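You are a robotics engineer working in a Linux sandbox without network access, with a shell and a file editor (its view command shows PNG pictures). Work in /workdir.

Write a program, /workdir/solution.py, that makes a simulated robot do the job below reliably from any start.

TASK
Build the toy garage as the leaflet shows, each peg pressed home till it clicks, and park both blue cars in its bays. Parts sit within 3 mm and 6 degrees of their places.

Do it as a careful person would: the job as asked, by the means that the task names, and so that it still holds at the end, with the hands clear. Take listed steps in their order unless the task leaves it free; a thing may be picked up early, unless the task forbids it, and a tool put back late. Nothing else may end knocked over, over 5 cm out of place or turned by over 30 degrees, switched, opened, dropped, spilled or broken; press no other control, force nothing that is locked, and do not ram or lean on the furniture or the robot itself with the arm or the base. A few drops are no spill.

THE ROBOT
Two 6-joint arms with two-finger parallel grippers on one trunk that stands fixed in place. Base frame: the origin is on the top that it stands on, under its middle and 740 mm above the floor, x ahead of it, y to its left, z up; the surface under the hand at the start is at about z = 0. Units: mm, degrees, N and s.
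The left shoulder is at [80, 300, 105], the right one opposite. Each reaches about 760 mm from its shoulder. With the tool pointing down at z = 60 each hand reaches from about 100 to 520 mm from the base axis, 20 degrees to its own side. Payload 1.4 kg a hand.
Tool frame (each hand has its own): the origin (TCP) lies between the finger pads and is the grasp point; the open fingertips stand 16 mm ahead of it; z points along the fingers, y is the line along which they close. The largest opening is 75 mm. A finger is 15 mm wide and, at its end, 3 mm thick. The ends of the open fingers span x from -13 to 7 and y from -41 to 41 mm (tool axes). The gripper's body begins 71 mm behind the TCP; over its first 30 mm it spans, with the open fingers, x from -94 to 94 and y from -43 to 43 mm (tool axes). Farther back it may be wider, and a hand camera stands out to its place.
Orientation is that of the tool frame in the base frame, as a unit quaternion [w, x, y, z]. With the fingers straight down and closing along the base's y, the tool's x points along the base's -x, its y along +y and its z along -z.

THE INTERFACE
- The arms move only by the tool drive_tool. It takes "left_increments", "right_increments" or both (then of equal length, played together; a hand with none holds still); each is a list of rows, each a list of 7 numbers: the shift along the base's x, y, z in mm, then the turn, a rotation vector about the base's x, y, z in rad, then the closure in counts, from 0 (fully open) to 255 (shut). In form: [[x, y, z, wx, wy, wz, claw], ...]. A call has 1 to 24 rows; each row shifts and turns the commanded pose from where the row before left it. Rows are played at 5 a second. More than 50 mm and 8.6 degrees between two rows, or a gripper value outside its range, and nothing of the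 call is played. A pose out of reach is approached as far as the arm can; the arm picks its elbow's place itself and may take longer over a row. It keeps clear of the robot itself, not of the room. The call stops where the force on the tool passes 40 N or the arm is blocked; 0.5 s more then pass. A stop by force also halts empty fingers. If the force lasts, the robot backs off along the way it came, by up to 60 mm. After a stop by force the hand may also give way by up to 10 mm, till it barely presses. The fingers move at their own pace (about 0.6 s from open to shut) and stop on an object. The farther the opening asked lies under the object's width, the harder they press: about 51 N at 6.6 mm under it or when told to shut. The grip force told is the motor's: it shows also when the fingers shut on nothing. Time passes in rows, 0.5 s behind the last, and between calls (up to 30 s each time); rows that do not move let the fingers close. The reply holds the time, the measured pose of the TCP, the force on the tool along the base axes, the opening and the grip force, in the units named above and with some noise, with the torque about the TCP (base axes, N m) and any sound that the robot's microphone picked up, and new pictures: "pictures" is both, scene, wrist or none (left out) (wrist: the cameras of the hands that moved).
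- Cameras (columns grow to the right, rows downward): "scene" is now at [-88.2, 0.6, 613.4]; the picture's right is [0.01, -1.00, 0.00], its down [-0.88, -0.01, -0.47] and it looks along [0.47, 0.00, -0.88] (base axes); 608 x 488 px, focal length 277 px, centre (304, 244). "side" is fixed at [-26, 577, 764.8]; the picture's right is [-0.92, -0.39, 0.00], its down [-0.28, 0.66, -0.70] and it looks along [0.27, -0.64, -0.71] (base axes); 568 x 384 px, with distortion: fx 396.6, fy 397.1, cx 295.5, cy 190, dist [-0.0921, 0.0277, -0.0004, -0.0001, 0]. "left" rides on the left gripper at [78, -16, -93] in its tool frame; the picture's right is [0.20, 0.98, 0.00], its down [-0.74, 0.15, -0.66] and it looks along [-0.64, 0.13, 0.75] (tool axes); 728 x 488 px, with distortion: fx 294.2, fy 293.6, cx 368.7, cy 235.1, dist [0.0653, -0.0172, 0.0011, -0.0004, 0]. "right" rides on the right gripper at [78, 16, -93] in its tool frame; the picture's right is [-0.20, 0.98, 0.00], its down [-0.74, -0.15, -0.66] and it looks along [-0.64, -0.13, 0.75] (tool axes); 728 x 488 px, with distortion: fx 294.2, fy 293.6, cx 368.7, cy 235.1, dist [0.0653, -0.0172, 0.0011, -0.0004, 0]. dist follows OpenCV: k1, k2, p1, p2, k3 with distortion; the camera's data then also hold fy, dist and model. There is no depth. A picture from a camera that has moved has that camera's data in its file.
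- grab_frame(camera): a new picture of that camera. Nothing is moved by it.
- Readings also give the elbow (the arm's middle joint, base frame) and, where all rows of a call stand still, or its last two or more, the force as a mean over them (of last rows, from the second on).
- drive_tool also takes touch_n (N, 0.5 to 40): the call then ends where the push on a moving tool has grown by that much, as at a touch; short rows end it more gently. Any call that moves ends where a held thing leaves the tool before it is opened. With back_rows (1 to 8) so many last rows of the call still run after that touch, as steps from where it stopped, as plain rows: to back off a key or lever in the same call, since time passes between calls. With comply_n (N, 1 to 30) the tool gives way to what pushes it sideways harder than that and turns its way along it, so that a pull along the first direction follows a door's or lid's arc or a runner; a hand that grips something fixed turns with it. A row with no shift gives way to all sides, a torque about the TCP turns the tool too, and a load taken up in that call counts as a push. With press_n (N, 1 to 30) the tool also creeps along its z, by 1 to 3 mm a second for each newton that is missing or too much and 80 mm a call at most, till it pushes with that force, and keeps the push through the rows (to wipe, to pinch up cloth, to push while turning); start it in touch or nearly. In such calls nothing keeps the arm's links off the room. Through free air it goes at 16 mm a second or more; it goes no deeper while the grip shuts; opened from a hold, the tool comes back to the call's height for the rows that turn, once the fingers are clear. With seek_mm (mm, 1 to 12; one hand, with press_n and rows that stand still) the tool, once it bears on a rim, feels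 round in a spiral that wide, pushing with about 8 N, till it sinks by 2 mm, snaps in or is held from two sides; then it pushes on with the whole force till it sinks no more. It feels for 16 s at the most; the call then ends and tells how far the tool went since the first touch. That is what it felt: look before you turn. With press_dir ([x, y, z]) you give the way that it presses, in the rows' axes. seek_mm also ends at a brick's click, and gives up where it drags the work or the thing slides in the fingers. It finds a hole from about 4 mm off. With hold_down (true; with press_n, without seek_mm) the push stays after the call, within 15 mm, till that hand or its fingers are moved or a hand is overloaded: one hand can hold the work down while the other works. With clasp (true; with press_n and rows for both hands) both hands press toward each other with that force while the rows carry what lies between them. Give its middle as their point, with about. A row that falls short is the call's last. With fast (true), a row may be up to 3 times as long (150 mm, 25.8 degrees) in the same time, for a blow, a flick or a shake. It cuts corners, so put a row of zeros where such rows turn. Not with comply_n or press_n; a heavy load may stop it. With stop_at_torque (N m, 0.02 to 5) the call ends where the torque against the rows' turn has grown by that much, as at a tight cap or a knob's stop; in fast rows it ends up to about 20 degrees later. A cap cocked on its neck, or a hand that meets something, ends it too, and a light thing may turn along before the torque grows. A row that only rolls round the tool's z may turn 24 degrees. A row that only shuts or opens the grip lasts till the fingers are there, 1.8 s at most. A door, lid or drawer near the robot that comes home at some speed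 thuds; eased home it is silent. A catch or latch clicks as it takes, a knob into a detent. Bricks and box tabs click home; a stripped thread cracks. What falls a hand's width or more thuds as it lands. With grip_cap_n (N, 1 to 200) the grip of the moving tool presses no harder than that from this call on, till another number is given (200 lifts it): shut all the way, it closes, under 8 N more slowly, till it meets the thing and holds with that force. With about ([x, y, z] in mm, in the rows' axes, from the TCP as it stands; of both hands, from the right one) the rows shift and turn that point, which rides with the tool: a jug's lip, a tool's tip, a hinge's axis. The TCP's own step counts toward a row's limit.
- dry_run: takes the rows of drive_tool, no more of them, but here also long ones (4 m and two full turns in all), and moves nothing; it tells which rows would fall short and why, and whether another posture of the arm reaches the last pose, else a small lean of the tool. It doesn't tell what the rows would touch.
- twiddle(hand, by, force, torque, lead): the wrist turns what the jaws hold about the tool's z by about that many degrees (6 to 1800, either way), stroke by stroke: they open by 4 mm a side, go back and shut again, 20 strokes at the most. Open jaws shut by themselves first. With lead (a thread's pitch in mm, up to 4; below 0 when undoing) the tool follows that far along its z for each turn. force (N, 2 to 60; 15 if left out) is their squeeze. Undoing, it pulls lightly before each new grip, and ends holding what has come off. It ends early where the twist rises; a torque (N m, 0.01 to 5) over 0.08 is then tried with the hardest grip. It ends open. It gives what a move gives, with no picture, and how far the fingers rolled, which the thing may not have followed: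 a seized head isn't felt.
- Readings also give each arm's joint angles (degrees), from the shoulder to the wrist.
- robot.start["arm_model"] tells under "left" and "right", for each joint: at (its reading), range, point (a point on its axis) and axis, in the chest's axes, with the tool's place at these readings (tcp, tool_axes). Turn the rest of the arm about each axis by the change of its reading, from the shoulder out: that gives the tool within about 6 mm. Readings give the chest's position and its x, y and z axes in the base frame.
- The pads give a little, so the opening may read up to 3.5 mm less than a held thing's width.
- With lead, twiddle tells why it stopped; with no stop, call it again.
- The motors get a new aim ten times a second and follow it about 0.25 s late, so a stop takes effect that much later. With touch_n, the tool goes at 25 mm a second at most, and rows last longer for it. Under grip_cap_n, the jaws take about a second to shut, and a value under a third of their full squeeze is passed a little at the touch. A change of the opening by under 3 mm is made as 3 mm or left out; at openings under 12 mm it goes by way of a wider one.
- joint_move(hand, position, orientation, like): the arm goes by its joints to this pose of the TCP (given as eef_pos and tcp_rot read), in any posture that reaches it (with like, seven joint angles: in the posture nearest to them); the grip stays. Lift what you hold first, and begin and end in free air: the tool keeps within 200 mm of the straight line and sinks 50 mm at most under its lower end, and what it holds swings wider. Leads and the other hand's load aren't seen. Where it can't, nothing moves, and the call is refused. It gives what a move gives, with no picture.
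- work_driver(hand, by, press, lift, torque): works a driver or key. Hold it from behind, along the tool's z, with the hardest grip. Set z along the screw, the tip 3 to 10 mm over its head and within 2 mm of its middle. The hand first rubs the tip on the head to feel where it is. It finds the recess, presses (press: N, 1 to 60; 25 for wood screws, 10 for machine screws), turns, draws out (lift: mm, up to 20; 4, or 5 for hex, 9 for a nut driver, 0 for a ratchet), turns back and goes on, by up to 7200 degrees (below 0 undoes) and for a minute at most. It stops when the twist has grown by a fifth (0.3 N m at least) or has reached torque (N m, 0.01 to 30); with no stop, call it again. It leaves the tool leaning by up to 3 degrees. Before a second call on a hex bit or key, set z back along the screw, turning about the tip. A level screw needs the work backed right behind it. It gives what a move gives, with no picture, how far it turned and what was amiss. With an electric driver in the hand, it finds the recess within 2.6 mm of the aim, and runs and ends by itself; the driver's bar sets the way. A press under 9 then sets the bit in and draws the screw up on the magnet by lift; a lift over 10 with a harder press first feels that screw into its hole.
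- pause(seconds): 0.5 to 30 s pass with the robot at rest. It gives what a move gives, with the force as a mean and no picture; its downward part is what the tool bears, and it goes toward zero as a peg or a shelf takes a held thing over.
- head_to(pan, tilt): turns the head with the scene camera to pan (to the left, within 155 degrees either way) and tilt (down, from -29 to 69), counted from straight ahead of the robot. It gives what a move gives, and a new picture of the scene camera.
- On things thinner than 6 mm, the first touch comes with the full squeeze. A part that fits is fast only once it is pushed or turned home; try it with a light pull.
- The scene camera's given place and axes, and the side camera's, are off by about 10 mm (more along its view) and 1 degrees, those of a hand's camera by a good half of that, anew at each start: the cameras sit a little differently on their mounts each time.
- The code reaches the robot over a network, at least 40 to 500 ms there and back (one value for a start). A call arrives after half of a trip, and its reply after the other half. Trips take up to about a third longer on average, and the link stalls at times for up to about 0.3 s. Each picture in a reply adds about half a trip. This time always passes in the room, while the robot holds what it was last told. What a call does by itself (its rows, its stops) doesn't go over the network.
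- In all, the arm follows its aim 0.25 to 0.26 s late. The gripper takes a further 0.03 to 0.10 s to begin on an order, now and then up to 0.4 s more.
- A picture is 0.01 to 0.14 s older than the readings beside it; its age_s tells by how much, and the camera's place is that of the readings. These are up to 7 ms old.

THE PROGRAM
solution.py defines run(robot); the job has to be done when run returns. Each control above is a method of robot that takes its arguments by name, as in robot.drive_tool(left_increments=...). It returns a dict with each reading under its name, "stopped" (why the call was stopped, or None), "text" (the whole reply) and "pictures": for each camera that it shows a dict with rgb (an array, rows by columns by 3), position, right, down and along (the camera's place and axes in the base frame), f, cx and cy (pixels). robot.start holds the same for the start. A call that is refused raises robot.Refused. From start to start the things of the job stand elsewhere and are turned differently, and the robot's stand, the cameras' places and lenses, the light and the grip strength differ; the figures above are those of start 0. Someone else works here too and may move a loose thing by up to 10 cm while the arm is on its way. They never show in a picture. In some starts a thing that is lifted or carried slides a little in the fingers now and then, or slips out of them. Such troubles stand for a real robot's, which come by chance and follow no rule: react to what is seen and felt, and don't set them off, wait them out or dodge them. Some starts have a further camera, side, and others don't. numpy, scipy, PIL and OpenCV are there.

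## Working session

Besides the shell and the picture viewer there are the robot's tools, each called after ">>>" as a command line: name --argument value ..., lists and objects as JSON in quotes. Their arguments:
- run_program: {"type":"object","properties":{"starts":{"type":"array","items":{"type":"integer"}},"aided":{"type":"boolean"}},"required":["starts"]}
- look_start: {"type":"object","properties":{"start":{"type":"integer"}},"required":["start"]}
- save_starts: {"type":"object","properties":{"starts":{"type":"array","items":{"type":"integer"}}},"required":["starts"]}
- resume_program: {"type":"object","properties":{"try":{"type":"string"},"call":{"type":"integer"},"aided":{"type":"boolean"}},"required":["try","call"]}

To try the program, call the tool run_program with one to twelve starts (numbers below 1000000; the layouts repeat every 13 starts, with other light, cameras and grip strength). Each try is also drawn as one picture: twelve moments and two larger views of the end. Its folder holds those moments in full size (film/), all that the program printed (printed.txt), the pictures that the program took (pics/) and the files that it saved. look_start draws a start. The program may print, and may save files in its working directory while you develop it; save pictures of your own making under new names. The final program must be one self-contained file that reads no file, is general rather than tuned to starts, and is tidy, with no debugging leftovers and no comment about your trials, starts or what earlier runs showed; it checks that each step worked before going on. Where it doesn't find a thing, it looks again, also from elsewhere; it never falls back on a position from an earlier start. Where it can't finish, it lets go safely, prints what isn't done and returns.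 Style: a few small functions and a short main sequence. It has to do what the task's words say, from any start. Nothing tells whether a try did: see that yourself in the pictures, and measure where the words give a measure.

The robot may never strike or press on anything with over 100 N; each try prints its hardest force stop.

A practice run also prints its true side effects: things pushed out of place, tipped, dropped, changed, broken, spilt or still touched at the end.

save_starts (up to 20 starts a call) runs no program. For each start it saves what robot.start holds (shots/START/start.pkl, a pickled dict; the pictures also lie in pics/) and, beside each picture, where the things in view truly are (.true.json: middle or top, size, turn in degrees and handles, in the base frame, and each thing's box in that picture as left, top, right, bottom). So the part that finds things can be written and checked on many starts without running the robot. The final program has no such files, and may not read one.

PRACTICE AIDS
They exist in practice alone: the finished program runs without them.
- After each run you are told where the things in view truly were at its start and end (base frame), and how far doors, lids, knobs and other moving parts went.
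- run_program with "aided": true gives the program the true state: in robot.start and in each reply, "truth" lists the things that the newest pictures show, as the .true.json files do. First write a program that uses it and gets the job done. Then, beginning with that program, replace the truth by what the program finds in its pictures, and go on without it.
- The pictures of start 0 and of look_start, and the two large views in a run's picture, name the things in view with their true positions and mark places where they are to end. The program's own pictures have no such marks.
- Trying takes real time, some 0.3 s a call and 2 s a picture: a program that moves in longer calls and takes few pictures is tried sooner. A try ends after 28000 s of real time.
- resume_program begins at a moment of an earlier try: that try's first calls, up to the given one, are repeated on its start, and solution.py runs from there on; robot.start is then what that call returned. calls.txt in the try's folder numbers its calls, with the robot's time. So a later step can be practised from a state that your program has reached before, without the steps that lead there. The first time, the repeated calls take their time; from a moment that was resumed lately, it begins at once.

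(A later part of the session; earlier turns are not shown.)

```bash
cd /workdir; cat src/d_view.py src/e_find.py
```

```text
# ---------------------------------------------------------------- pictures

# The outline of a finger as the hand's camera sees it: up its outer front edge, down its inner back edge.
FINGER = np.array([(6.7, 23.3, -50), (6.8, 17.3, -36), (6.75, 10.2, -19), (6.7, 7.6, -12.8), (6.5, 6.9, -8.4),
                   (6.5, 5.4, 0), (6.7, 2.75, 13.8), (6.2, 2.05, 15.5), (5.8, 0, 14.8), (-4.4, 0, 14.7),
                   (-16.7, 0, 1.25), (-24.8, 0.55, -7.8), (-40.9, 1.65, -25.7), (-55.3, 2.65, -41.6)])


def band(value, a, b, c, d):
    return np.clip(np.minimum((value - a) / (b - a), (d - value) / (d - c)), 0, 1)


def colour_maps(rgb):
    """How well each pixel goes with each of the kit's colours (0 to 255), whatever the light."""
    some = rgb[::4, ::4].reshape(-1, 3).astype(np.float32)
    pale = some[(some.min(1) > 0.7 * some.max(1)) & (some.max(1) > 120)]
    white = np.percentile(pale, 70, axis=0) if len(pale) > 300 else np.full(3, 200)
    smooth = cv2.GaussianBlur(rgb, (0, 0), 0.8).astype(np.float32) / white.astype(np.float32)
    hue, strength, value = cv2.split(cv2.cvtColor(smooth, cv2.COLOR_RGB2HSV))
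    hue = np.where(hue > 320, hue - 360, hue)
    lit = band(value, 0.12, 0.22, 8, 9)
    maps = [band(hue, -30, -15, 11, 18) * band(strength, 0.3, 0.5, 2, 3) * lit,
            band(hue, 11, 17, 44, 52) * band(np.maximum(strength, 1.35 * strength * value), 0.52, 0.62, 8, 9) * lit,
            band(hue, 33, 39, 62, 75) * band(strength, 0.42, 0.56, 2, 3) * lit,
            band(hue, 105, 122, 147, 158) * band(strength, 0.2, 0.35, 2, 3) * lit,
            band(hue, 185, 198, 235, 255) * band(strength, 0.28, 0.45, 2, 3) * lit,
            band(hue, 12, 20, 42, 50) * band(strength, 0.17, 0.27, 0.62, 0.72) * lit,
            band(value, 0.5, 0.78, 8, 9) * band(strength, -2, -1, 0.22, 0.33),
            band(value, 0.25, 0.38, 0.68, 0.88) * band(strength, -2, -1, 0.22, 0.32),
            band(value, -2, -1, 0.35, 0.6) * band(strength * value, -2, -1, 0.12, 0.2), 0 * hue]
    return np.stack([(255 * m).astype(np.uint8) for m in maps])


class View:
    """A picture with the place it was taken from.

    slack: the twist by which the tool was off its reckoned pose; free: how far each pixel sees past the robot.
    """

    def __init__(self, picture, arm=None, balls=None):
        self.rgb, self.arm = picture['rgb'], arm
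        self.focal = np.array([picture['f'], picture.get('fy', picture['f'])], np.float32)
        self.middle = np.array([picture['cx'], picture['cy']], np.float32)
        self.distortion = np.array(picture.get('dist', np.zeros(5)), np.float32)
        self.colours = colour_maps(self.rgb)
        self.free = np.pad(np.full(np.subtract(self.rgb.shape[:2], 10), 2000, np.uint16), 5)
        if arm:
            self.q, self.gap, self.balls = arm.lagging, arm.gap, balls
            self.place()
            self.mask_robot()
        else:
            self.pose = shift(*picture['position'])
            self.pose[:3, :3] = np.c_[picture['right'], picture['down'], picture['along']]

    def place(self, slack=(0, 0, 0, 0, 0, 0)):
        self.slack, self.tool = slack, self.arm.frames(self.q)[-1] @ twist(slack)
        self.pose = self.tool @ self.arm.camera

    def pixel(self, points):
        """Where points given in the camera's axes show."""
        depth = np.maximum(points[..., Z], 1)
        x, y = points[..., X] / depth, points[..., Y] / depth
        k1, k2, p1, p2, _ = self.distortion
        r = np.minimum(x * x + y * y, 3)
        gain = 1 + r * (k1 + r * k2) + 2 * (p1 * y + p2 * x)
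        return np.stack([x * gain + p2 * r, y * gain + p1 * r], -1) * self.focal + self.middle

    def index(self, points):
        """Row and column for points in the camera's axes; what is out of view lands on the border."""
        pixels = self.pixel(points) + 0.5
        return (np.clip(pixels[..., 1], 0, self.free.shape[0] - 1).astype(np.int32),
                np.clip(pixels[..., 0], 0, self.free.shape[1] - 1).astype(np.int32))

    def shows(self, points):
        points = apply(inv(self.pose), points)
        return self.free[self.index(points)] > abs(points[..., Z])

    def covers(self, points):
        """Whether points on the table are shown from steeply enough to tell what is there."""
        return self.shows(points) & (norm(points - self.pose[:3, 3]) < 1.75 * self.pose[Z, 3])

    def blank(self, points, value=0):
        """Marks the convex outline of points on the hand in the map of the free area."""
        pixels = self.pixel(apply(inv(self.arm.camera), points))
        outline = cv2.convexHull(np.clip(pixels, -3000, 3000).round().astype(np.int32))
        cv2.fillConvexPoly(self.free, outline, value)
        cv2.polylines(self.free, [outline], True, value, 5)

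    def mask_robot(self):
        camera, middles = self.arm.camera, apply(inv(self.pose), self.balls[:, :3])
        self.free[:] = 2000
        for k in np.argsort(-middles[:, Z]):
            if middles[k, Z] > max(self.balls[k, 3] + 10, 0.5 * norm(middles[k])):
                cv2.circle(self.free, np.int32(self.pixel(middles[k])), int(
                    (self.balls[k, 3] + 2.5) * self.focal[0] * norm(middles[k]) / middles[k, Z] ** 2), int(middles[k, Z]), -1)
        root = np.array([(6.7, 3, -70), (6.7, 25, -70), (-65, 3, -55)])
        for side in (self.arm.side, -self.arm.side):
            for points in (FINGER[3:12], np.r_[FINGER[:4], FINGER[11:], [(6.7, 0.5, -8)], root]):
                self.blank((points + [0, self.gap / 2, 0]) * [1, side, 1], 1)
            rows, columns = np.nonzero(self.free == 1)
            rays = (np.c_[columns, rows] - self.middle) / self.focal
            rays = np.c_[rays / (1 + self.distortion[0] * norm(rays)[:, None] ** 2), np.ones(len(rays))] @ camera[:3, :3].T
            to_front = (camera[X, 3] - 8) / np.maximum(-rays[:, X], 0.2)
            to_pad = (self.gap / 2 + 1.5 - side * camera[Y, 3]) / np.maximum(side * rays[:, Y], 0.01)
            self.free[rows, columns] = np.clip(np.maximum(to_front, to_pad * (side * camera[Y, 3] < self.gap / 2 - 3)), 2, 160)
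        self.blank(block(100, 190, -75, -58, -42))
        cv2.rectangle(self.free, (0, 0), np.subtract(self.free.shape[::-1], 1), 0, 9)

    def sees(self, part):
        """The part's pose in the camera's axes."""
        return inv(self.arm.camera) @ part.place if self.arm and part.carrier is self.arm else inv(self.pose) @ part.pose

    def profiles(self, image, pixels, normals, steps):
        spots = (pixels[:, None] + normals[:, None] * steps[:, None]).astype(np.float32)
        return cv2.remap(image, spots[..., 0], spots[..., 1], cv2.INTER_LINEAR).astype(np.float32)

    def edges(self, pixels, normals, colours, reach):
        """How far along its normal the edge lies for each sample, and how clear it is (0 to 1)."""
        steps, sideways = np.arange(-reach - 1.5, reach + 1.6, 0.5), normals @ [[0, -1], [1, 0]]
        shades = sum(self.profiles(self.rgb, pixels + k * sideways, normals, steps) for k in (-1, 0, 1)) / 3
        slope = norm(shades[:, 3:] - shades[:, :-3])
        fading = np.zeros_like(slope)
        for colour in np.unique(colours):
            own = self.profiles(self.colours[colour], pixels[colours == colour], normals[colours == colour], steps)
            fading[colours == colour] = (own[:, :-3] - own[:, 3:]) / 255
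        steps, before, here, after = steps[1:-4] + 0.75, slope[:, :-2], slope[:, 1:-1], slope[:, 2:]
        merit = np.sqrt(here) * np.clip(1 + 4 * fading[:, 1:-1], 0, 2) * np.exp(-(steps / reach) ** 2)
        merit *= (here > before) & (here >= after) & (here > 7)
        best = np.arange(len(pixels)), merit.argmax(1)
        fine = 0.25 * (before - after)[best] / np.minimum((before - 2 * here + after)[best], -1e-3)
        return steps[best[1]] + np.clip(fine, -0.5, 0.5), np.minimum(1, here[best] / 45) * (merit[best] > 0)


def visible_edges(view, part, others=()):
    """The part's edge samples that the view shows: points and directions in the camera's axes, pointing so
    that the part lies on their left; their colours; and how far to trust them (1 on a plain outline)."""
    shape, pose = part.shape, view.sees(part)
    eye = inv(pose)[:3, 3]
    sight = unit(eye - shape.points)
    facing1, facing2 = (shape.face1 * sight).sum(1), (shape.face2 * sight).sum(1)
    fold, outline = (shape.face1 * shape.face2).sum(1), facing1 * facing2 < 0
    across = unit(np.cross(shape.along, sight))
    flip = np.sign((across * shape.outward).sum(1))[:, None]
    bulge = np.where(outline[:, None], across * flip, shape.outward)
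    points = apply(pose, shape.points + shape.bevel[:, None] * (bulge - (shape.face1 + shape.face2) / (1 + fold[:, None])))
    crease = (np.minimum(facing1, facing2) > 0.15) & (fold < 0.8) & ~shape.painted
    k = np.flatnonzero((outline | crease) & ~shape.seam & (view.free[view.index(points)] > abs(points[:, Z])))
    k = k[~shape.solids.hides(shape.points[k], eye)]
    for other in others:
        local = inv(view.sees(other))
        ray = unit(apply(pose, shape.centre))
        near = norm(np.cross(apply(view.sees(other), other.shape.centre), ray)) < other.shape.radius + shape.radius
        if other is not part and near and len(k):
            k = k[~other.shape.solids.hides(apply(local, points[k]), local[:3, 3])]
    grazing = (np.maximum(facing1, facing2) < 0.22) & (fold < 0.8)
    trust = np.where(outline, np.where(grazing, 0.1, 1), 0.4)
    return points[k], (shape.along * flip)[k] @ pose[:3, :3].T, np.where(outline, shape.colour, GREY)[k], trust[k]


class Sighting:
    """The edges found in one view near where a part's edges are expected."""

    def __init__(self, view, part, others, reach):
        self.view, self.part, self.count, self.closeness = view, part, 0, np.zeros(2)
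        points, along, colours, trust = visible_edges(view, part, others)
        if len(points) >= 8:
            pixels = view.pixel(points)
            self.normals = unit(view.pixel(points + 0.1 * along) - pixels) @ [[0, 1], [-1, 0]]
            offsets, clear = view.edges(pixels, self.normals, colours, reach)
            self.points, self.found = apply(inv(view.sees(part)), points), pixels + self.normals * offsets[:, None]
            self.weights = clear * trust * min(1, 60 / len(points)) / 0.3 ** 2
            stakes = np.where(colours == GREY, 0.5, 1)
            self.closeness = np.array([stakes @ ((clear > 0) / (1 + (offsets / 1.5) ** 2)), stakes.sum()])
            self.count, self.hits = (trust == 1).sum(), ((trust == 1) & (clear > 0) & (abs(offsets) < 1)).sum()

    def equations(self, tolerance):
        """Misses in pixels, their weights, and their change with a motion of the part about the world's origin."""
        view = self.view
        points = apply(view.sees(self.part), self.points)
        misses = ((view.pixel(points) - self.found) * self.normals).sum(1)
        slopes = np.stack([((view.pixel(points + 0.01 * e) - self.found) * self.normals).sum(1) - misses
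                           for e in np.eye(3)], 1) / 0.01 @ view.pose[:3, :3].T
        weights = self.weights / (1 + (misses / tolerance) ** 2) ** 1.5
        return misses, weights, np.c_[slopes, np.cross(apply(view.pose, points), slopes)]


SLACK = np.array([0.6, 0.6, 0.6, 0.15, 0.15, 0.15])
FIXED = np.full(6, 0.05)
ARM_ERRORS = np.array([12, 12, 12, 1, 1, 0.01, 1.5, 1.5, 2, 4, 3, 4, 0.2, 0.2, 0.3, 0.15, 0.15, 0.15])


def adjust(views, doubts, others=(), reaches=(4, 2.5, 2), arms=(), slack=SLACK):
    """Fits parts, the views' slack and the errors of the given arms to the edges in the views.

    doubts gives each part's spread as a twist about its middle, in its carrier's axes.
    Returns for each part the share of its outline that was found, and the number of samples looked for.
    """
    blocks = {**{view: slack for view in views}, **doubts, **{arm: ARM_ERRORS for arm in arms}}
    ends = np.cumsum([len(spread) for spread in blocks.values()])
    slot = {thing: np.arange(end - len(blocks[thing]), end) for thing, end in zip(blocks, ends)}
    prior = np.concatenate(list(blocks.values())).astype(float) ** -2
    state = np.concatenate([v.slack for v in views] + [np.zeros(6 * len(doubts))] + [arm.errors for arm in arms])
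    first = {part: part.place for part in doubts}
    pivot = {part: shift(*apply(first[part], part.shape.centre)) for part in doubts}

    def motions(view, part):
        links = {}
        for moved in (thing for thing in (part, part.carrier) if thing in doubts):
            frame = view.tool if moved.carrier is view.arm else moved.pose @ inv(moved.place)
            links[moved] = adjoint(frame @ pivot[moved] @ shift(*state[slot[moved]][:3]))
        if part.carrier is not view.arm:
            links[view] = -adjoint(view.tool)
            if view.arm in arms:
                joints = [adjoint(f)[:, 3 + axis] for f, axis in zip(view.arm.frames(view.q), JOINT_AXES)]
                links[view.arm] = np.c_[-adjoint(view.arm.foot), -np.array(joints).T, links[view]]
        return np.concatenate([slot[thing] for thing in links]), np.hstack(list(links.values()))

    for reach in reaches:
        sightings = [s for s in (Sighting(v, p, others, reach) for v in views for p in doubts) if s.count]
        for tolerance in (reach / 2, reach / 3, max(reach / 5, 0.5)):
            matrix, pull = np.diag(prior), prior * state
            for sighting in sightings:
                misses, weights, slopes = sighting.equations(tolerance)
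                k, links = motions(sighting.view, sighting.part)
                matrix[np.ix_(k, k)] += links.T @ (slopes.T * weights @ slopes) @ links
                pull[k] += links.T @ (slopes.T * weights @ misses)
            state = state - np.linalg.solve(matrix, pull)
            for arm in arms:
                arm.errors = state[slot[arm]]
            for view in views:
                view.place(state[slot[view]])
            for part in doubts:
                part.place = pivot[part] @ twist(state[slot[part]]) @ inv(pivot[part]) @ first[part]
    tally = {part: np.sum([(s.hits, s.count) for s in sightings if s.part is part] + [(0, 0)], 0) for part in doubts}
    return {part: (hits / max(count, 1), count) for part, (hits, count) in tally.items()}


def find_camera(arm, views):
    """Finds how the camera sits on its mount, from the outline of the open fingers."""
    along = np.concatenate([k + (np.arange(n) + 0.5) / n for k, n in enumerate([8, 8, 3, 3, 4, 5, 3, 3, 2, 4, 4, 6, 5])])
    sides = np.repeat(BOTH, len(along))[:, None]
    points, ahead = ((np.tile(np.stack([np.interp(t, range(len(FINGER)), c) for c in FINGER.T], 1), (2, 1))
                      + [0, views[0].gap / 2, 0]) * np.c_[sides ** 2, sides, sides ** 2] for t in (along, along + 0.01))
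    lens, nominal, spread = views[0], arm.mount, np.array([8, 8, 8, 0.5, 0.5, 0.5])

    def project(six, what=points):
        return lens.pixel(apply(inv(nominal @ twist(six)), what))

    normals = unit(project(np.zeros(6), ahead) - project(np.zeros(6))) @ [[0, 1], [-1, 0]] * sides
    tries = np.mgrid[-14:15:2, -14:15:2, -24:25:3, :1, :1, :1].reshape(6, -1).T
    shade = np.clip(np.mean([view.rgb.max(2) for view in views], 0), 70, 130).astype(np.float32)
    spots = project(tries).astype(np.float32)
    outside, inside = (cv2.remap(shade, spots + np.float32(k * normals), None, cv2.INTER_LINEAR) for k in (4, -4))
    six = tries[(outside - inside).mean(1).argmax()].astype(float)
    for reach in (8, 6, 4, 3, 2, 2):
        pixels = project(six)
        offsets, clear = np.hstack([view.edges(pixels, normals, np.full(len(pixels), DARK), reach) for view in views])
        slopes = np.tile(np.stack([((project(six + 0.01 * e) - pixels) * normals).sum(1) / 0.01 for e in np.eye(6)], 1),
                         (len(views), 1))
        change = np.zeros(6)
        for tolerance in (reach / 2, reach / 3, reach / 5):
            weighted = slopes.T * clear / (1 + ((slopes @ change - offsets) / tolerance) ** 2) ** 1.5
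            change = np.linalg.solve(weighted @ slopes + np.diag(spread ** -2.0), weighted @ offsets - six / spread ** 2)
        six += change
    if ((abs(offsets) < 1) & (clear > 0)).mean() < 0.5:
        raise Trouble(f'the {arm.name} camera does not show its fingers')
    arm.mount = nominal @ twist(six)
    for view in views:
        view.place()
        view.mask_robot()


# ---------------------------------------------------------------- finding parts

def overlap(view, shape, poses, count, margin):
    """For poses in the camera's axes: how well the outline borders on its colours, and how much of it is in view."""
    rot, place = poses[:, :3, :3], poses[:, None, :3, 3]
    middle = apply(poses, shape.centre)
    sight = -(middle[:, None] @ rot)[:, 0]
    k = shape.outlines[(sight @ SIGHTS.T).argmax(1), :count]
    across = np.cross(shape.along[k], unit(sight)[:, None])
    across /= np.copysign(np.maximum(norm(across), 0.2), (across * shape.outward[k]).sum(-1))[..., None]
    points, across = (v @ np.swapaxes(rot, 1, 2) for v in (shape.points[k], across))
    margin = np.maximum(margin, 1.6 * middle[:, Z:] / view.focal[0])
    inner = view.index(points + place - across * np.minimum(margin, shape.depth[k])[..., None])
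    outer = view.index(points + place + across * margin[..., None])
    fit = view.colours[(shape.colour[k], *inner)] / 255 * (1 - view.colours[(shape.colour[k], *outer)] / 400)
    weight = (view.free[inner] > middle[:, Z:]) * (200 / np.maximum(norm(middle), 200)[:, None]) ** 2 / count
    return np.array([(fit * weight).sum(1), weight.sum(1)])


def match(views, shape, poses, count, margin):
    """How well the shape fits the views in each of these poses (0 to 1)."""
    sums, keys = np.zeros((2, len(poses))), apply(poses, shape.key)
    for view in views:
        k = np.flatnonzero(view.covers(keys) if count < 50 else np.ones(len(poses)))
        for some in np.array_split(k, len(k) * count // 60000 + 1) if len(k) else ():
            sums[:, some] += overlap(view, shape, inv(view.pose) @ poses[some], count, margin)
    return sums[0] / (sums[1] + 0.02)


def copies(views):
    return [copy.copy(view) for view in views]


def facing(views, part, most=4):
    """The views that show the part best."""
    points = apply(part.pose, part.shape.points[:40])
    merits = [view.shows(points).mean() / norm(view.pose[:3, 3] - part.centre) ** 2 for view in views]
    return [views[k] for k in np.argsort(merits)[::-1][:most] if merits[k] > 0.1 * max(merits)]


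def climb(score, spread, margins, count=120):
    """The twist of about that spread with the best score(twists as poses, margin), by ever narrower sampling."""
    rng, mean, scatter = np.random.default_rng(0), np.zeros(6), np.diag(np.square(spread))
    for margin in margins:
        tries = rng.multivariate_normal(mean, scatter, count)
        tries[0] = mean
        best = tries[np.argsort(-score(twist(tries), margin))[:count // 8]]
        mean, scatter = best.mean(0), 0.25 * scatter + 0.75 * np.cov(best.T)
    return mean


def align(view, parts, spread):
    """Corrects a view's pose roughly, by the parts that it shows. Returns how well they fit then."""
    pivot = shift(*np.mean([part.centre for part in parts], 0))

    def score(moves, margin):
        fit, seen = sum(overlap(view, p.shape, inv(pivot @ moves @ inv(pivot) @ view.pose) @ p.pose, 160 // len(parts),
                                margin) * p.shape.radius for p in parts)
        return fit / (seen + 3)

    move = twist(climb(score, spread, np.geomspace(max(spread[X], 2), 1.5, 14), 320))
    fit = score(move[None], 1.5)[0]
    slack = inv(view.arm.frames(view.q)[-1]) @ pivot @ move @ inv(pivot) @ view.tool
    view.place(np.r_[slack[:3, 3], rotvec(slack)])
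    return fit


def snap(views, part, spread, margin):
    """Moves a part roughly onto its colours in the views."""
    pivot = shift(*apply(part.place, part.shape.centre))
    frame, local = part.pose @ inv(part.place) @ pivot, inv(pivot) @ part.place
    move = climb(lambda moves, width: match(views, part.shape, frame @ moves @ local, 80, width),
                 spread, np.geomspace(margin, 1.2, 7), 56)
    part.place = pivot @ twist(move) @ local


def guesses(views, part, spread):
    """A few unlike places near a part's present one, where it fits its colours best."""
    pivot, frame = shift(*apply(part.place, part.shape.centre)), part.pose @ inv(part.place)
    moves = np.random.default_rng(0).normal(size=(2500, 6)) * 2 * spread * (spread >= 3)
    places = pivot @ twist(moves) @ inv(pivot) @ part.place
    for count, margin in ((50, 2), (160, 1.2)):
        places = places[np.argsort(-match(views, part.shape, frame @ places, count, margin))[:300]]
    for _ in range(3):
        if len(places):
            yield places[0]
            places = places[distance_between(part.shape, places[0], places) > 5]


def track(views, part, doubts, spread, others):
    """Fits a part where it was, or nearby if it clearly fits better there. Returns how well it fits (0 to 1)."""
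    others, fits = [other for other in others if other is not part], []
    for place, reaches in [(part.place, (3, 2, 2)), (part.place, (8, 5, 3, 2)),
                           *[(place, (6, 4, 2, 2)) for place in guesses(views, part, spread)]]:
        trial = copy.copy(part)
        trial.place = place
        adjust(copies(views), {trial: spread if fits else doubts}, others, reaches, slack=FIXED)
        found, sought = sum(Sighting(view, trial, others, 2).closeness for view in views)
        fits.append((found / max(sought, 25) - 0.07 * bool(fits), found / sought if sought > 12 else 1, trial.place))
    dbg('      track', part.shape.name, np.round([f[0] for f in fits], 2), six(max(fits, key=lambda fit: fit[0])[2] @ inv(part.place)))  #dbg
    _, fit, part.place = max(fits, key=lambda fit: fit[0])
    return fit


def votes(views, colour, points):
    """How many views show that colour at each of the points, and how many show it at all."""
    tinted, seen = np.zeros(len(points)), np.full(len(points), 0.1)
    for view in views:
        shown = view.covers(points)
        tinted += view.colours[colour][view.index(apply(inv(view.pose), points))] / 255 * shown
        seen += shown
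    return tinted, seen


def candidates(views, shape, low, high, floor, taken=(), most=6):
    """The likeliest parts of a kind that rest at that height, between two corners (x, y), with their scores."""
    step = max(2.5, shape.radius / 14)
    cells = np.mgrid[low[X]:high[X]:step, low[Y]:high[Y]:step, floor:floor + 1].reshape(3, -1).T
    poses = []
    for rest in shape.rests:
        keys = cells + apply(rest, shape.key)
        tinted, seen = votes(views, shape.tint, keys)
        k = np.flatnonzero(tinted / seen > 0.5)
        for part in taken:
            k = k[part.shape.solids.distance(apply(inv(part.pose), keys[k])) > 2]
        k = k[np.argsort(-(tinted / (seen + 1))[k])[:2500]]
        upright = abs(rest[Z, Z]) > 0.999
        yaws = np.arange(0, 360 / (len(shape.turns) if upright else 1), np.clip(350 / shape.radius, 4, 12))
        poses.append((shift(*cells[k].T)[:, None] @ turn(Z, yaws) @ rest).reshape(-1, 4, 4))
    poses, found = np.concatenate(poses), []
    for count, kept in ((10, 3000), (40, 500)):
        poses = poses[np.argsort(-match(views, shape, poses, count, step))[:kept]] if len(poses) else poses
    while len(poses) and len(found) < most:
        part = Part(shape, poses[0])
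        near = facing(views, part)
        snap(near, part, [step, step, step * 0.7, 0, 0, 5], step)
        found.append((match(near, shape, part.pose[None], 160, 1.2)[0], part))
        poses = poses[distance_between(shape, poses[0], poses) > 3 * step + 2]
    return sorted(found, key=lambda pair: -pair[0])


def right_way_round(views, part):
    """Turns a plate that looks nearly alike both ways so that its pegs and paint lie where the views show them."""
    def agreement(pose):
        total, spots = 0, apply(pose, part.shape.middles)
        for view in views:
            shades = view.colours[(slice(None), *view.index(apply(inv(view.pose), spots)))] / 255
            shades[GREY] = 1 - shades[part.shape.tint]
            total += ((shades[part.shape.tints, range(len(spots))] - 0.5) * view.shows(spots) * part.shape.stakes).sum()
        return total

    part.place = max(part.place, part.place @ turn(Z, 180), key=agreement)


def distance_between(shape, pose, others):
    """How far a corner of the part moves at most from the pose to the others, as far as one can tell."""
    return np.min([norm(apply(others, shape.box) - apply(pose @ same, shape.box)).max(-1) for same in shape.turns], 0)
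```

```bash
cd /workdir; cat src/f_room.py src/g_plan.py
```

```text
# ---------------------------------------------------------------- room to move

def finger_balls():
    """Balls (x, y, z, radius) that fill one finger of the shut hand."""
    balls = []
    for z, back, thickness, count in ((14, -4.5, 2.6, 3), (9, -9.5, 3.7, 4), (3, -15, 4.9, 5), (-4, -21, 6.2, 5),
                                      (-12, -29, 7.7, 5), (-22, -38, 11, 5), (-34, -48, 15, 4), (-48, -58, 21, 4)):
        for share in np.linspace(0, 1, count):
            r = thickness / 2 * (1 - 0.4 * share)
            balls.append((6.6 - r + share * (back + 2 * r - 6.6), r + max(0, -0.06 * z), z, r))
    return np.array(balls)


FINGER_BALLS = finger_balls()
PALM_BALLS = np.array([*[(x, y, -76, 17) for x in (-80, -55, -30, -7) for y in (-36, -12, 12, 36)],
                       *[(-44, 0, z, 32) for z in range(-205, -100, 25)], (-80, 0, -105, 24),
                       (79, 15, -93, 21), (79, -15, -93, 21), (5, 0, -118, 14), (30, 0, -110, 16), (55, 0, -102, 18)])
LINK_BALLS = {3: [(66, 0, 62, 44), (74, 0, 0, 36), (0, 0, 0, 42)],
              2: [(0, 0, 0, 55), *[(x, 0, 60, 38) for x in (50, 100, 150, 200)]],
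              1: [(0, 0, z, 42) for z in (70, 120, 170, 220)]}
PARKED = np.array([0, -35, 100, 55, 0, 0])


def hand_balls(gap):
    finger = FINGER_BALLS + np.multiply.outer(gap, [0, 0.5, 0, 0])[..., None, :]
    palm = np.broadcast_to(PALM_BALLS, np.shape(gap) + PALM_BALLS.shape)
    return np.concatenate([finger, finger * [1, -1, 1, 1], palm], -2)


def body_balls(arm, q, hand):
    """Middles and radii of the balls that fill the hand and the arm in these postures."""
    frames = arm.frames(q)
    groups = [(frames[-1], hand)] + [(frames[k], np.array(balls)) for k, balls in LINK_BALLS.items()]
    return (np.concatenate([apply(frame, balls[..., :3]) for frame, balls in groups], -2),
            np.concatenate([balls[..., 3].reshape(-1, balls.shape[-2])[0] for _, balls in groups]))


def apart(middles, radii, other_middles, other_radii):
    """How far each ball is from the nearest of the others."""
    a, b = middles.astype(np.float32), other_middles.astype(np.float32)
    squares = (a * a).sum(-1)[..., None] - 2 * a @ b.T + (b * b).sum(-1)
    return (np.sqrt(np.maximum(squares, 0)) - other_radii.astype(np.float32)).min(-1) - radii


def off_column(arm, middles, radii):
    """How far an arm's balls beyond the upper arm are from its own foot."""
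    return apart(middles, radii, apply(arm.foot, [(0, 0, 40), (0, 0, 110)]), np.array([65, 65]))[..., :-4]


class Bench:
    """The two arms, the parts and what stands around them."""

    def __init__(self, robot):
        self.robot, self.parts, self.base, self.rng = robot, [], None, np.random.default_rng(0)
        self.mishaps, self.patience = 0, 40
        self.arms = [Arm(robot, 'left', 1), Arm(robot, 'right', -1)]

    def other(self, arm):
        return self.arms[arm is self.arms[0]]

    def fence(self, back):
        """Keeps the arms off the head's stand, the leaflet behind the kit, the walls and the things beside the trays."""
        self.room = Solids([lathe([(55, -50), (55, 70)]), lathe([(38, 70)]) + lathe([(45, 520)], -155), block(200, 170, 500, 750, -110),
                            prism([(back, 0), (back + 165, 255), (900, 255), (900, -50), (back, -50)], 520, self.middle),
                            block(200, 3000, -50, 900, back + 340), block(3000, 200, -50, 900, 0, self.middle - 770),
                            block(900, 1000, -50, 85, 630, self.middle + 935)])
        for arm in self.arms:
            choices = PARKED + np.outer([50, 35, 20, 0], [arm.side, 0, 0, 0, 0, 0])
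            middles, radii = body_balls(arm, choices, hand_balls(75))
            arm.parked = choices[np.minimum((self.room.distance(middles) - radii).min(1), 50).argmax()]

    def clearance(self, arm, q, hand, floor=4, ignore=None, other=None):
        """How far the arm with these hand balls stays from everything, in each posture; 50 at most."""
        middles, radii = body_balls(arm, q, hand)
        rim = np.full(len(radii), 10.0)
        rim[:70] = np.tile(np.interp(FINGER_BALLS[:, Z], [-34, -4, 9], [10, 0, -3]), 2)
        rim[len(hand_balls(0)):hand.shape[-2]], rim[-4:] = 0, -60
        room = np.minimum(middles[..., Z] - radii - rim - np.asarray(floor)[..., None], 50)
        room = np.minimum(room, self.room.distance(middles) - radii)
        room[..., :-4] = np.minimum(room[..., :-4], off_column(arm, middles, radii))
        mate = self.other(arm)
        beside, sizes = body_balls(mate, mate.parked if other is None else other, hand_balls(mate.gap))
        near = np.minimum.reduce([norm(middles - beside[k]) for k in (0, 86, -8, -3)]) < radii + 190
        room[near] = np.minimum(room[near], apart(middles[near], 0, beside, sizes) - np.broadcast_to(radii, near.shape)[near])
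        for part in self.parts:
            if part is not ignore and part.carrier is not arm:
                near = ((middles - part.centre) ** 2).sum(-1) < (part.shape.radius + radii + 35) ** 2
                distance = part.shape.solids.distance(apply(inv(part.pose), middles[near]))
                room[near] = np.minimum(room[near], distance - np.broadcast_to(radii, near.shape)[near])
        return room.min(-1)

    def laden(self, arm):
        """The hand's balls as it is now, with what it holds."""
        points = apply(arm.load.place, np.r_[arm.load.shape.points[:70], arm.load.shape.box]) if arm.load else np.zeros((0, 3))
        return np.r_[hand_balls(arm.gap), np.c_[points, np.ones(len(points))]]

    def route(self, arm, goal, floor=4):
        """Two postures by way of which the arm gets to the goal with room to spare."""
        rng, hand, ends = self.rng, self.laden(arm), np.array([arm.lagging, goal])
        other = self.other(arm).lagging
        first, last = self.clearance(arm, ends, hand, floor, other=other)
        shares = np.r_[np.arange(0, 1, 1 / 7), np.arange(1, 2, 1 / 20), np.linspace(2, 3, 8)]
        blend = np.maximum(1 - abs(shares[:, None] - np.arange(4)), 0)
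        vias = ends - np.mgrid[0:37:12, 0:37:12].reshape(2, -1).T[..., None] * [0, 1, 0, 0, 0, 0]
        for spread in (1, 1, 0.7, 0.7, 0.5, 0.5, 0.3, 0.3, 0):
            vias = np.clip(vias, np.minimum(JOINT_LOW, ends), np.maximum(JOINT_HIGH, ends))
            ways = blend @ np.insert(vias, [0, 2], ends, axis=1)
            gone = np.cumsum(norm(np.diff(arm.frames(ways)[-1][..., :3, 3], axis=1, prepend=np.tile(
                arm.pose[:3, 3], (len(ways), 1, 1)))), axis=1)
            left = gone[:, -1:] - gone
            height = np.maximum(floor, np.minimum(75, 0.4 * np.minimum(gone, left) - 15))
            wanted = np.minimum(30, np.minimum(first + 0.25 * gone, last + 0.25 * left)) - 3
            lack = np.maximum(wanted - self.clearance(arm, ways, hand, height, other=other), 0)
            best = (gone[:, -1] + abs(np.diff(ways, axis=1)).sum((1, 2)) + 40 * lack.max(1) + 5 * lack.sum(1)).argmin()
            if lack[best].max() < 3 or not spread:
                break
            vias = vias[best] + np.r_[np.zeros((1, 2, 6)), rng.normal(size=(24, 2, 6)) * spread * [12, 12, 15, 20, 20, 30]
                                      * (rng.random((24, 2, 6)) < 0.5)]
        if self.clearance(arm, ways[best], hand, floor, other=other).min() < min(first, last, 12) - 3:
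            raise Trouble(f'no free way for the {arm.name} arm')
        return vias[best]

    def travel(self, arm, goal, floor=4):
        if abs(goal - arm.lagging).max() > 2.5:
            arm.drift = EYE
            arm.follow([*self.route(arm, goal, floor), goal], 36)

    def park(self, arm):
        self.travel(arm, arm.parked)

    def view(self, arm, picture):
        balls = [np.column_stack(body_balls(a, a.lagging, hand_balls(a.gap)))[-7 if a is arm else 0:] for a in self.arms]
        columns = [(60, 300 * side, z, 45) for side in BOTH for z in (20, 70, 120)] + [(0, 0, 20, 58), (-10, 0, 90, 40)]
        return View(picture, arm, np.concatenate([*balls, columns]))

    def look(self, arm):
        arm.drive(pictures='wrist')
        dbg_state(self, arm)  #dbg
        return self.view(arm, arm.picture)

    def outlooks(self, arm, target, floor, other=None):
        """Postures from which the hand's camera sees the target, with a cost for each.

        Beside the other arm in a given posture there is less choice, so that slanting views count too.
        """
        most_slant, askance, count, room = (48, 0, 1500, 35) if other is None else (72, 1, 12000, 28)
        azimuth, slant, roll, distance, pan, tilt = self.rng.uniform(
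            [0, 0, 0, 190, -22, -10], [360, most_slant, 360, 360, 22, 14], (count, 6)).T
        cameras = shift(*target) @ turn(Z, azimuth) @ turn(Y, 180 + slant) @ turn(Z, roll) @ shift(0, 0, -distance)
        q = arm.solve(cameras @ turn(Y, askance * pan) @ turn(X, askance * tilt - 20) @ inv(arm.camera))
        k = np.flatnonzero(slack_of(q) > 6)
        k = k[self.clearance(arm, q[k], self.laden(arm), floor, other=other) > room] if len(k) else k
        return q[k], (distance[k] / 220) ** 2 + (slant[k] / most_slant) ** 2 + askance * (pan[k] / 25) ** 2

    def unhidden(self, part, eye):
        """The share of a held part that neither its arm nor other parts hide from that point."""
        points, arm = apply(part.pose, part.shape.points[:40]), part.carrier
        middles, radii = body_balls(arm, arm.lagging, hand_balls(arm.gap))
        rays = unit(points - eye)
        along = (middles - eye) @ rays.T
        hidden = ((norm(middles - eye)[:, None] ** 2 - along ** 2 < (radii[:, None] + 2.5) ** 2) & (along < norm(points - eye))).any(0)
        for other in self.parts:
            if other.carrier is self.base:
                hidden |= other.shape.solids.hides(*(apply(inv(other.pose), p) for p in (points, eye)))
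        return 1 - hidden.mean()


# ---------------------------------------------------------------- choosing grasps

PLAY = 13  # by how much the fingers are wider than the part on their way in and out
BACK_OFF = shift(0, 0, -np.array([0, 20, 40, 60]))
HAND_OVER_COST = 5
SLIPS = twist([(1, 0, 1, 0, 1.5, 0), (-1, 0, 1, 0, -1.5, 0)])  # how a grasp may differ from its plan


def swept_balls(gap):
    """The hand's balls with the fingers open, and those of the fingers' ends when they are shut on the part."""
    return np.concatenate([hand_balls(gap), hand_balls(gap - PLAY)[..., np.r_[:22, 35:57], :]], -2)


class Grasps:
    """The ways to hold one kind of part: the tool's pose in the part's frame, the width and a cost."""

    def __init__(self, shape):
        found = []
        for point, closing, width, cost in shape.grips:
            across = unit(np.cross(closing, (0, 0, -1) if abs(closing[Z]) < 0.5 else (0, 1, 0)))
            frame = shift(*point)
            frame[:3, :3] = np.c_[across, closing, np.cross(across, closing)]
            around = (frame @ turn(Y, np.arange(0, 360, 15))[:, None] @ turn(Z, [0, 180])).reshape(-1, 4, 4)
            for depth, extra in shape.depths:
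                poses = around @ shift(0, 0, -depth)
                shut, wide = hand_balls(width + 1), hand_balls(min(width + PLAY, 75))
                fits = (shape.solids.distance(apply(poses, shut[:, :3])) - shut[:, 3]).min(1) > -0.2
                room = (shape.solids.distance(apply(poses[:, None] @ BACK_OFF, wide[:, :3])) - wide[:, 3]).min((1, 2))
                found += [(poses[k], width, cost + extra + max(4 - room[k], 0) / 3) for k in np.flatnonzero(fits & (room > 0.8))]
        self.poses, self.widths, self.costs = map(np.array, zip(*found))
        self.gaps, self.known_pairs = np.minimum(self.widths + PLAY, 75), None

    def meeting(self, pose, gap, among=slice(None)):
        """The cost of a hand-over between a hand at that pose and one with each of the grasps."""
        own, others = swept_balls(gap), inv(pose) @ self.poses[among]
        k = np.flatnonzero(others[:, Z, Z] < 0.5)
        balls = swept_balls(self.gaps[among][k])
        room = np.zeros(len(others))
        room[k] = apart(apply(others[k], balls[..., :3]), balls[..., 3], own[:, :3], own[:, 3]).min(1, initial=50)
        return np.where(room > 2.5, HAND_OVER_COST + (np.maximum(9 - room, 0) / 4) ** 2, np.inf)

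    def pairs(self):
        if self.known_pairs is None:
            self.known_pairs = np.full((len(self.poses),) * 2, np.inf)
            for k, (pose, gap) in enumerate(zip(self.poses, self.gaps)):
                self.known_pairs[k, k:] = self.known_pairs[k:, k] = self.meeting(pose, gap, slice(k, None))
        return self.known_pairs


def squeeze(room, ample, scant):
    """The cost of having so little room: none if ample, steep under scant, and no way at all well under that."""
    return np.where(room > scant - 2.5, (np.maximum(ample - room, 0) / (ample - scant) * 1.5) ** 2
                    + 3 * np.maximum(scant - room, 0) ** 2, np.inf)


def cramped(q):
    """The cost of being near the joints' limits somewhere on each way."""
    return squeeze(slack_of(q).min(-1), 9, 0.5)


def unsteady(q):
    """The cost of a straight way on which the joints have far to turn or the arm is nearly stretched."""
    turned = abs(q[..., -1, :] - q[..., 0, :]).sum(-1)
    return np.nan_to_num((np.maximum(turned - 45, 0) / 20) ** 2 + (np.maximum(60 - q[..., 0, 2], 0) / 18) ** 2)


def stop_costs(bench, arm, part, tools, gaps, floor):
    """The cost of coming to each of the tool poses with open fingers and of lifting from there."""
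    strict = arm.solve(np.stack([tools, raised(tools, 13)], 1))
    costs = cramped(strict) + (1 + tools[:, Z, Z]) * 2
    k = np.flatnonzero(np.isfinite(costs))
    if len(k):
        q = arm.solve(np.concatenate([tools[k, None] @ BACK_OFF, raised(tools[k], 35)[:, None]], 1), LEAN)
        room = bench.clearance(arm, np.nan_to_num(q), hand_balls(gaps[k])[:, None], floor, part).min(1)
        costs[k] += squeeze(room, 8, 2.5) + unsteady(q[:, :4]) + np.where(slack_of(q).min(1) > -1.5, 0, np.inf)
    return costs, strict[:, 0]


def press_costs(arm, q, point):
    """The cost of pushing down on the point from each posture: the more the arm gives, the higher."""
    frames = arm.frames(q)
    pressing = q + strain(frames, point, -25 * UPRIGHT)
    give = norm(arm.frames(pressing)[-1][..., :3, 3] - frames[-1][..., :3, 3])
    room = off_column(arm, *body_balls(arm, pressing, hand_balls(20))).min(-1)
    costs = (give / 55) ** 2 + (np.maximum(give - 85, 0) / 10) ** 2 + (np.maximum(35 - room, 0) / 12) ** 2
    return cramped(pressing[:, None] * 0.95) + np.nan_to_num(costs)


def seat_costs(bench, arm, part, seat, grasps, gaps):
    """The cost of bringing the part home with each grasp, for each of its turns that look alike."""
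    poses = seat @ part.shape.turns[:, None]
    tools = (poses @ grasps).reshape(-1, 4, 4)
    costs, q = stop_costs(bench, arm, part, tools, np.tile(gaps, len(poses)), 4)
    if part.shape not in (CAR, DECK):
        socket = apply(seat, part.shape.socket)
        costs += press_costs(arm, q, socket)
        costs += (norm(apply(tools, (0, 0, 6))[:, :2] - socket[:2]) / max(12, part.shape.radius / 3)) ** 2
        fingers = hand_balls(np.tile(gaps, len(poses)) - PLAY)[:, :70]
        spare = (apply(tools, fingers[..., :3])[..., Z] - fingers[..., 3]).min(1) - socket[Z]
        costs += squeeze(spare - bench.mishaps / 2, 8, 4.5)
    return costs.reshape(len(poses), -1)


def costs_to_go(bench, part, seat, hand_overs):
    """For each arm and grasp, the least cost of getting the part into the seat with up to so many hand-overs."""
    grasps = GRASPS[part.shape]
    costs = np.array([np.mean([seat_costs(bench, arm, part, seat, grasps.poses @ slip, grasps.gaps) for slip in SLIPS], 0).min(0)
                      for arm in bench.arms]) + 1.5 * grasps.costs
    for _ in range(hand_overs):
        costs = np.minimum(costs, (grasps.pairs() + costs[::-1, None]).min(2) + grasps.costs)
    return costs


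def choose_pick(bench, parts, seat):
    """The best of the parts to take for the seat, the arm for it and the grasp's number."""
    grasps = GRASPS[parts[0].shape]
    picks = np.array([[stop_costs(bench, arm, part, part.pose @ grasps.poses, grasps.gaps, part.lowest)[0]
                       for arm in bench.arms] for part in parts])
    picks += bench.rng.random(picks.shape) * bench.mishaps
    for hand_overs in (0, 3):
        costs = picks + costs_to_go(bench, parts[0], seat, hand_overs)
        if costs.min() < HAND_OVER_COST + 2 or hand_overs and np.isfinite(costs.min()):
            part, arm, number = np.unravel_index(costs.argmin(), costs.shape)
            return parts[part], bench.arms[arm], number
    raise Trouble(f'no way to take a {parts[0].shape.name} to its place')


def choose_hand_over(bench, part, costs):
    """Of the other hand's grasps with these costs: the best that both arms can meet at, with the giver's posture."""
    giver, taker, grasps = part.carrier, bench.other(part.carrier), GRASPS[part.shape]
    places = shift(*bench.rng.uniform([190, -130, 130], [400, 130, 290], (4000, 3)).T)
    places[:, :3, :3] = Rotation.random(len(places), bench.rng).as_matrix()
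    places = places @ shift(*-part.shape.centre)
    giving = giver.solve((places @ inv(part.place))[:, None] @ BACK_OFF[[0, 3]])
    effort = cramped(giving) + unsteady(giving) + places[:, Z, 3] / 150
    effort += np.nan_to_num(abs(giving[:, 0] - giver.lagging).sum(1)) / 300
    places, giving, effort = (values[np.isfinite(effort)] for values in (places, giving, effort))
    best = (np.inf, None, None)
    for number in np.argsort(costs)[:12]:
        if costs[number] + effort.min(initial=np.inf) < best[0]:
            taking = taker.solve((places @ grasps.poses[number])[:, None] @ BACK_OFF[[0, 3]])
            total = costs[number] + effort + cramped(taking) + unsteady(taking)
            for k in np.argsort(total)[:15]:
                if total[k] < best[0] and all(
                        bench.clearance(arm, q[k], hand, 60, part).min() > 20 for arm, q, hand in
                        ((giver, giving, bench.laden(giver)), (taker, taking, hand_balls(grasps.gaps[number])))):
                    middles, radii = body_balls(giver, giving[k, 0], hand_balls(giver.gap))
                    others, sizes = body_balls(taker, taking[k, 0], hand_balls(grasps.gaps[number]))
                    if min(apart(middles[-12:], radii[-12:], others, sizes).min(),
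                           apart(others[-12:], sizes[-12:], middles, radii).min()) > 25:
                        best = (total[k], number, giving[k, 0])
    return best


GRASPS = {shape: Grasps(shape) for shape in (PUMP, PILLAR, DECK, RAMP, SIGN, LAMP, CAR, RAIL)}
```

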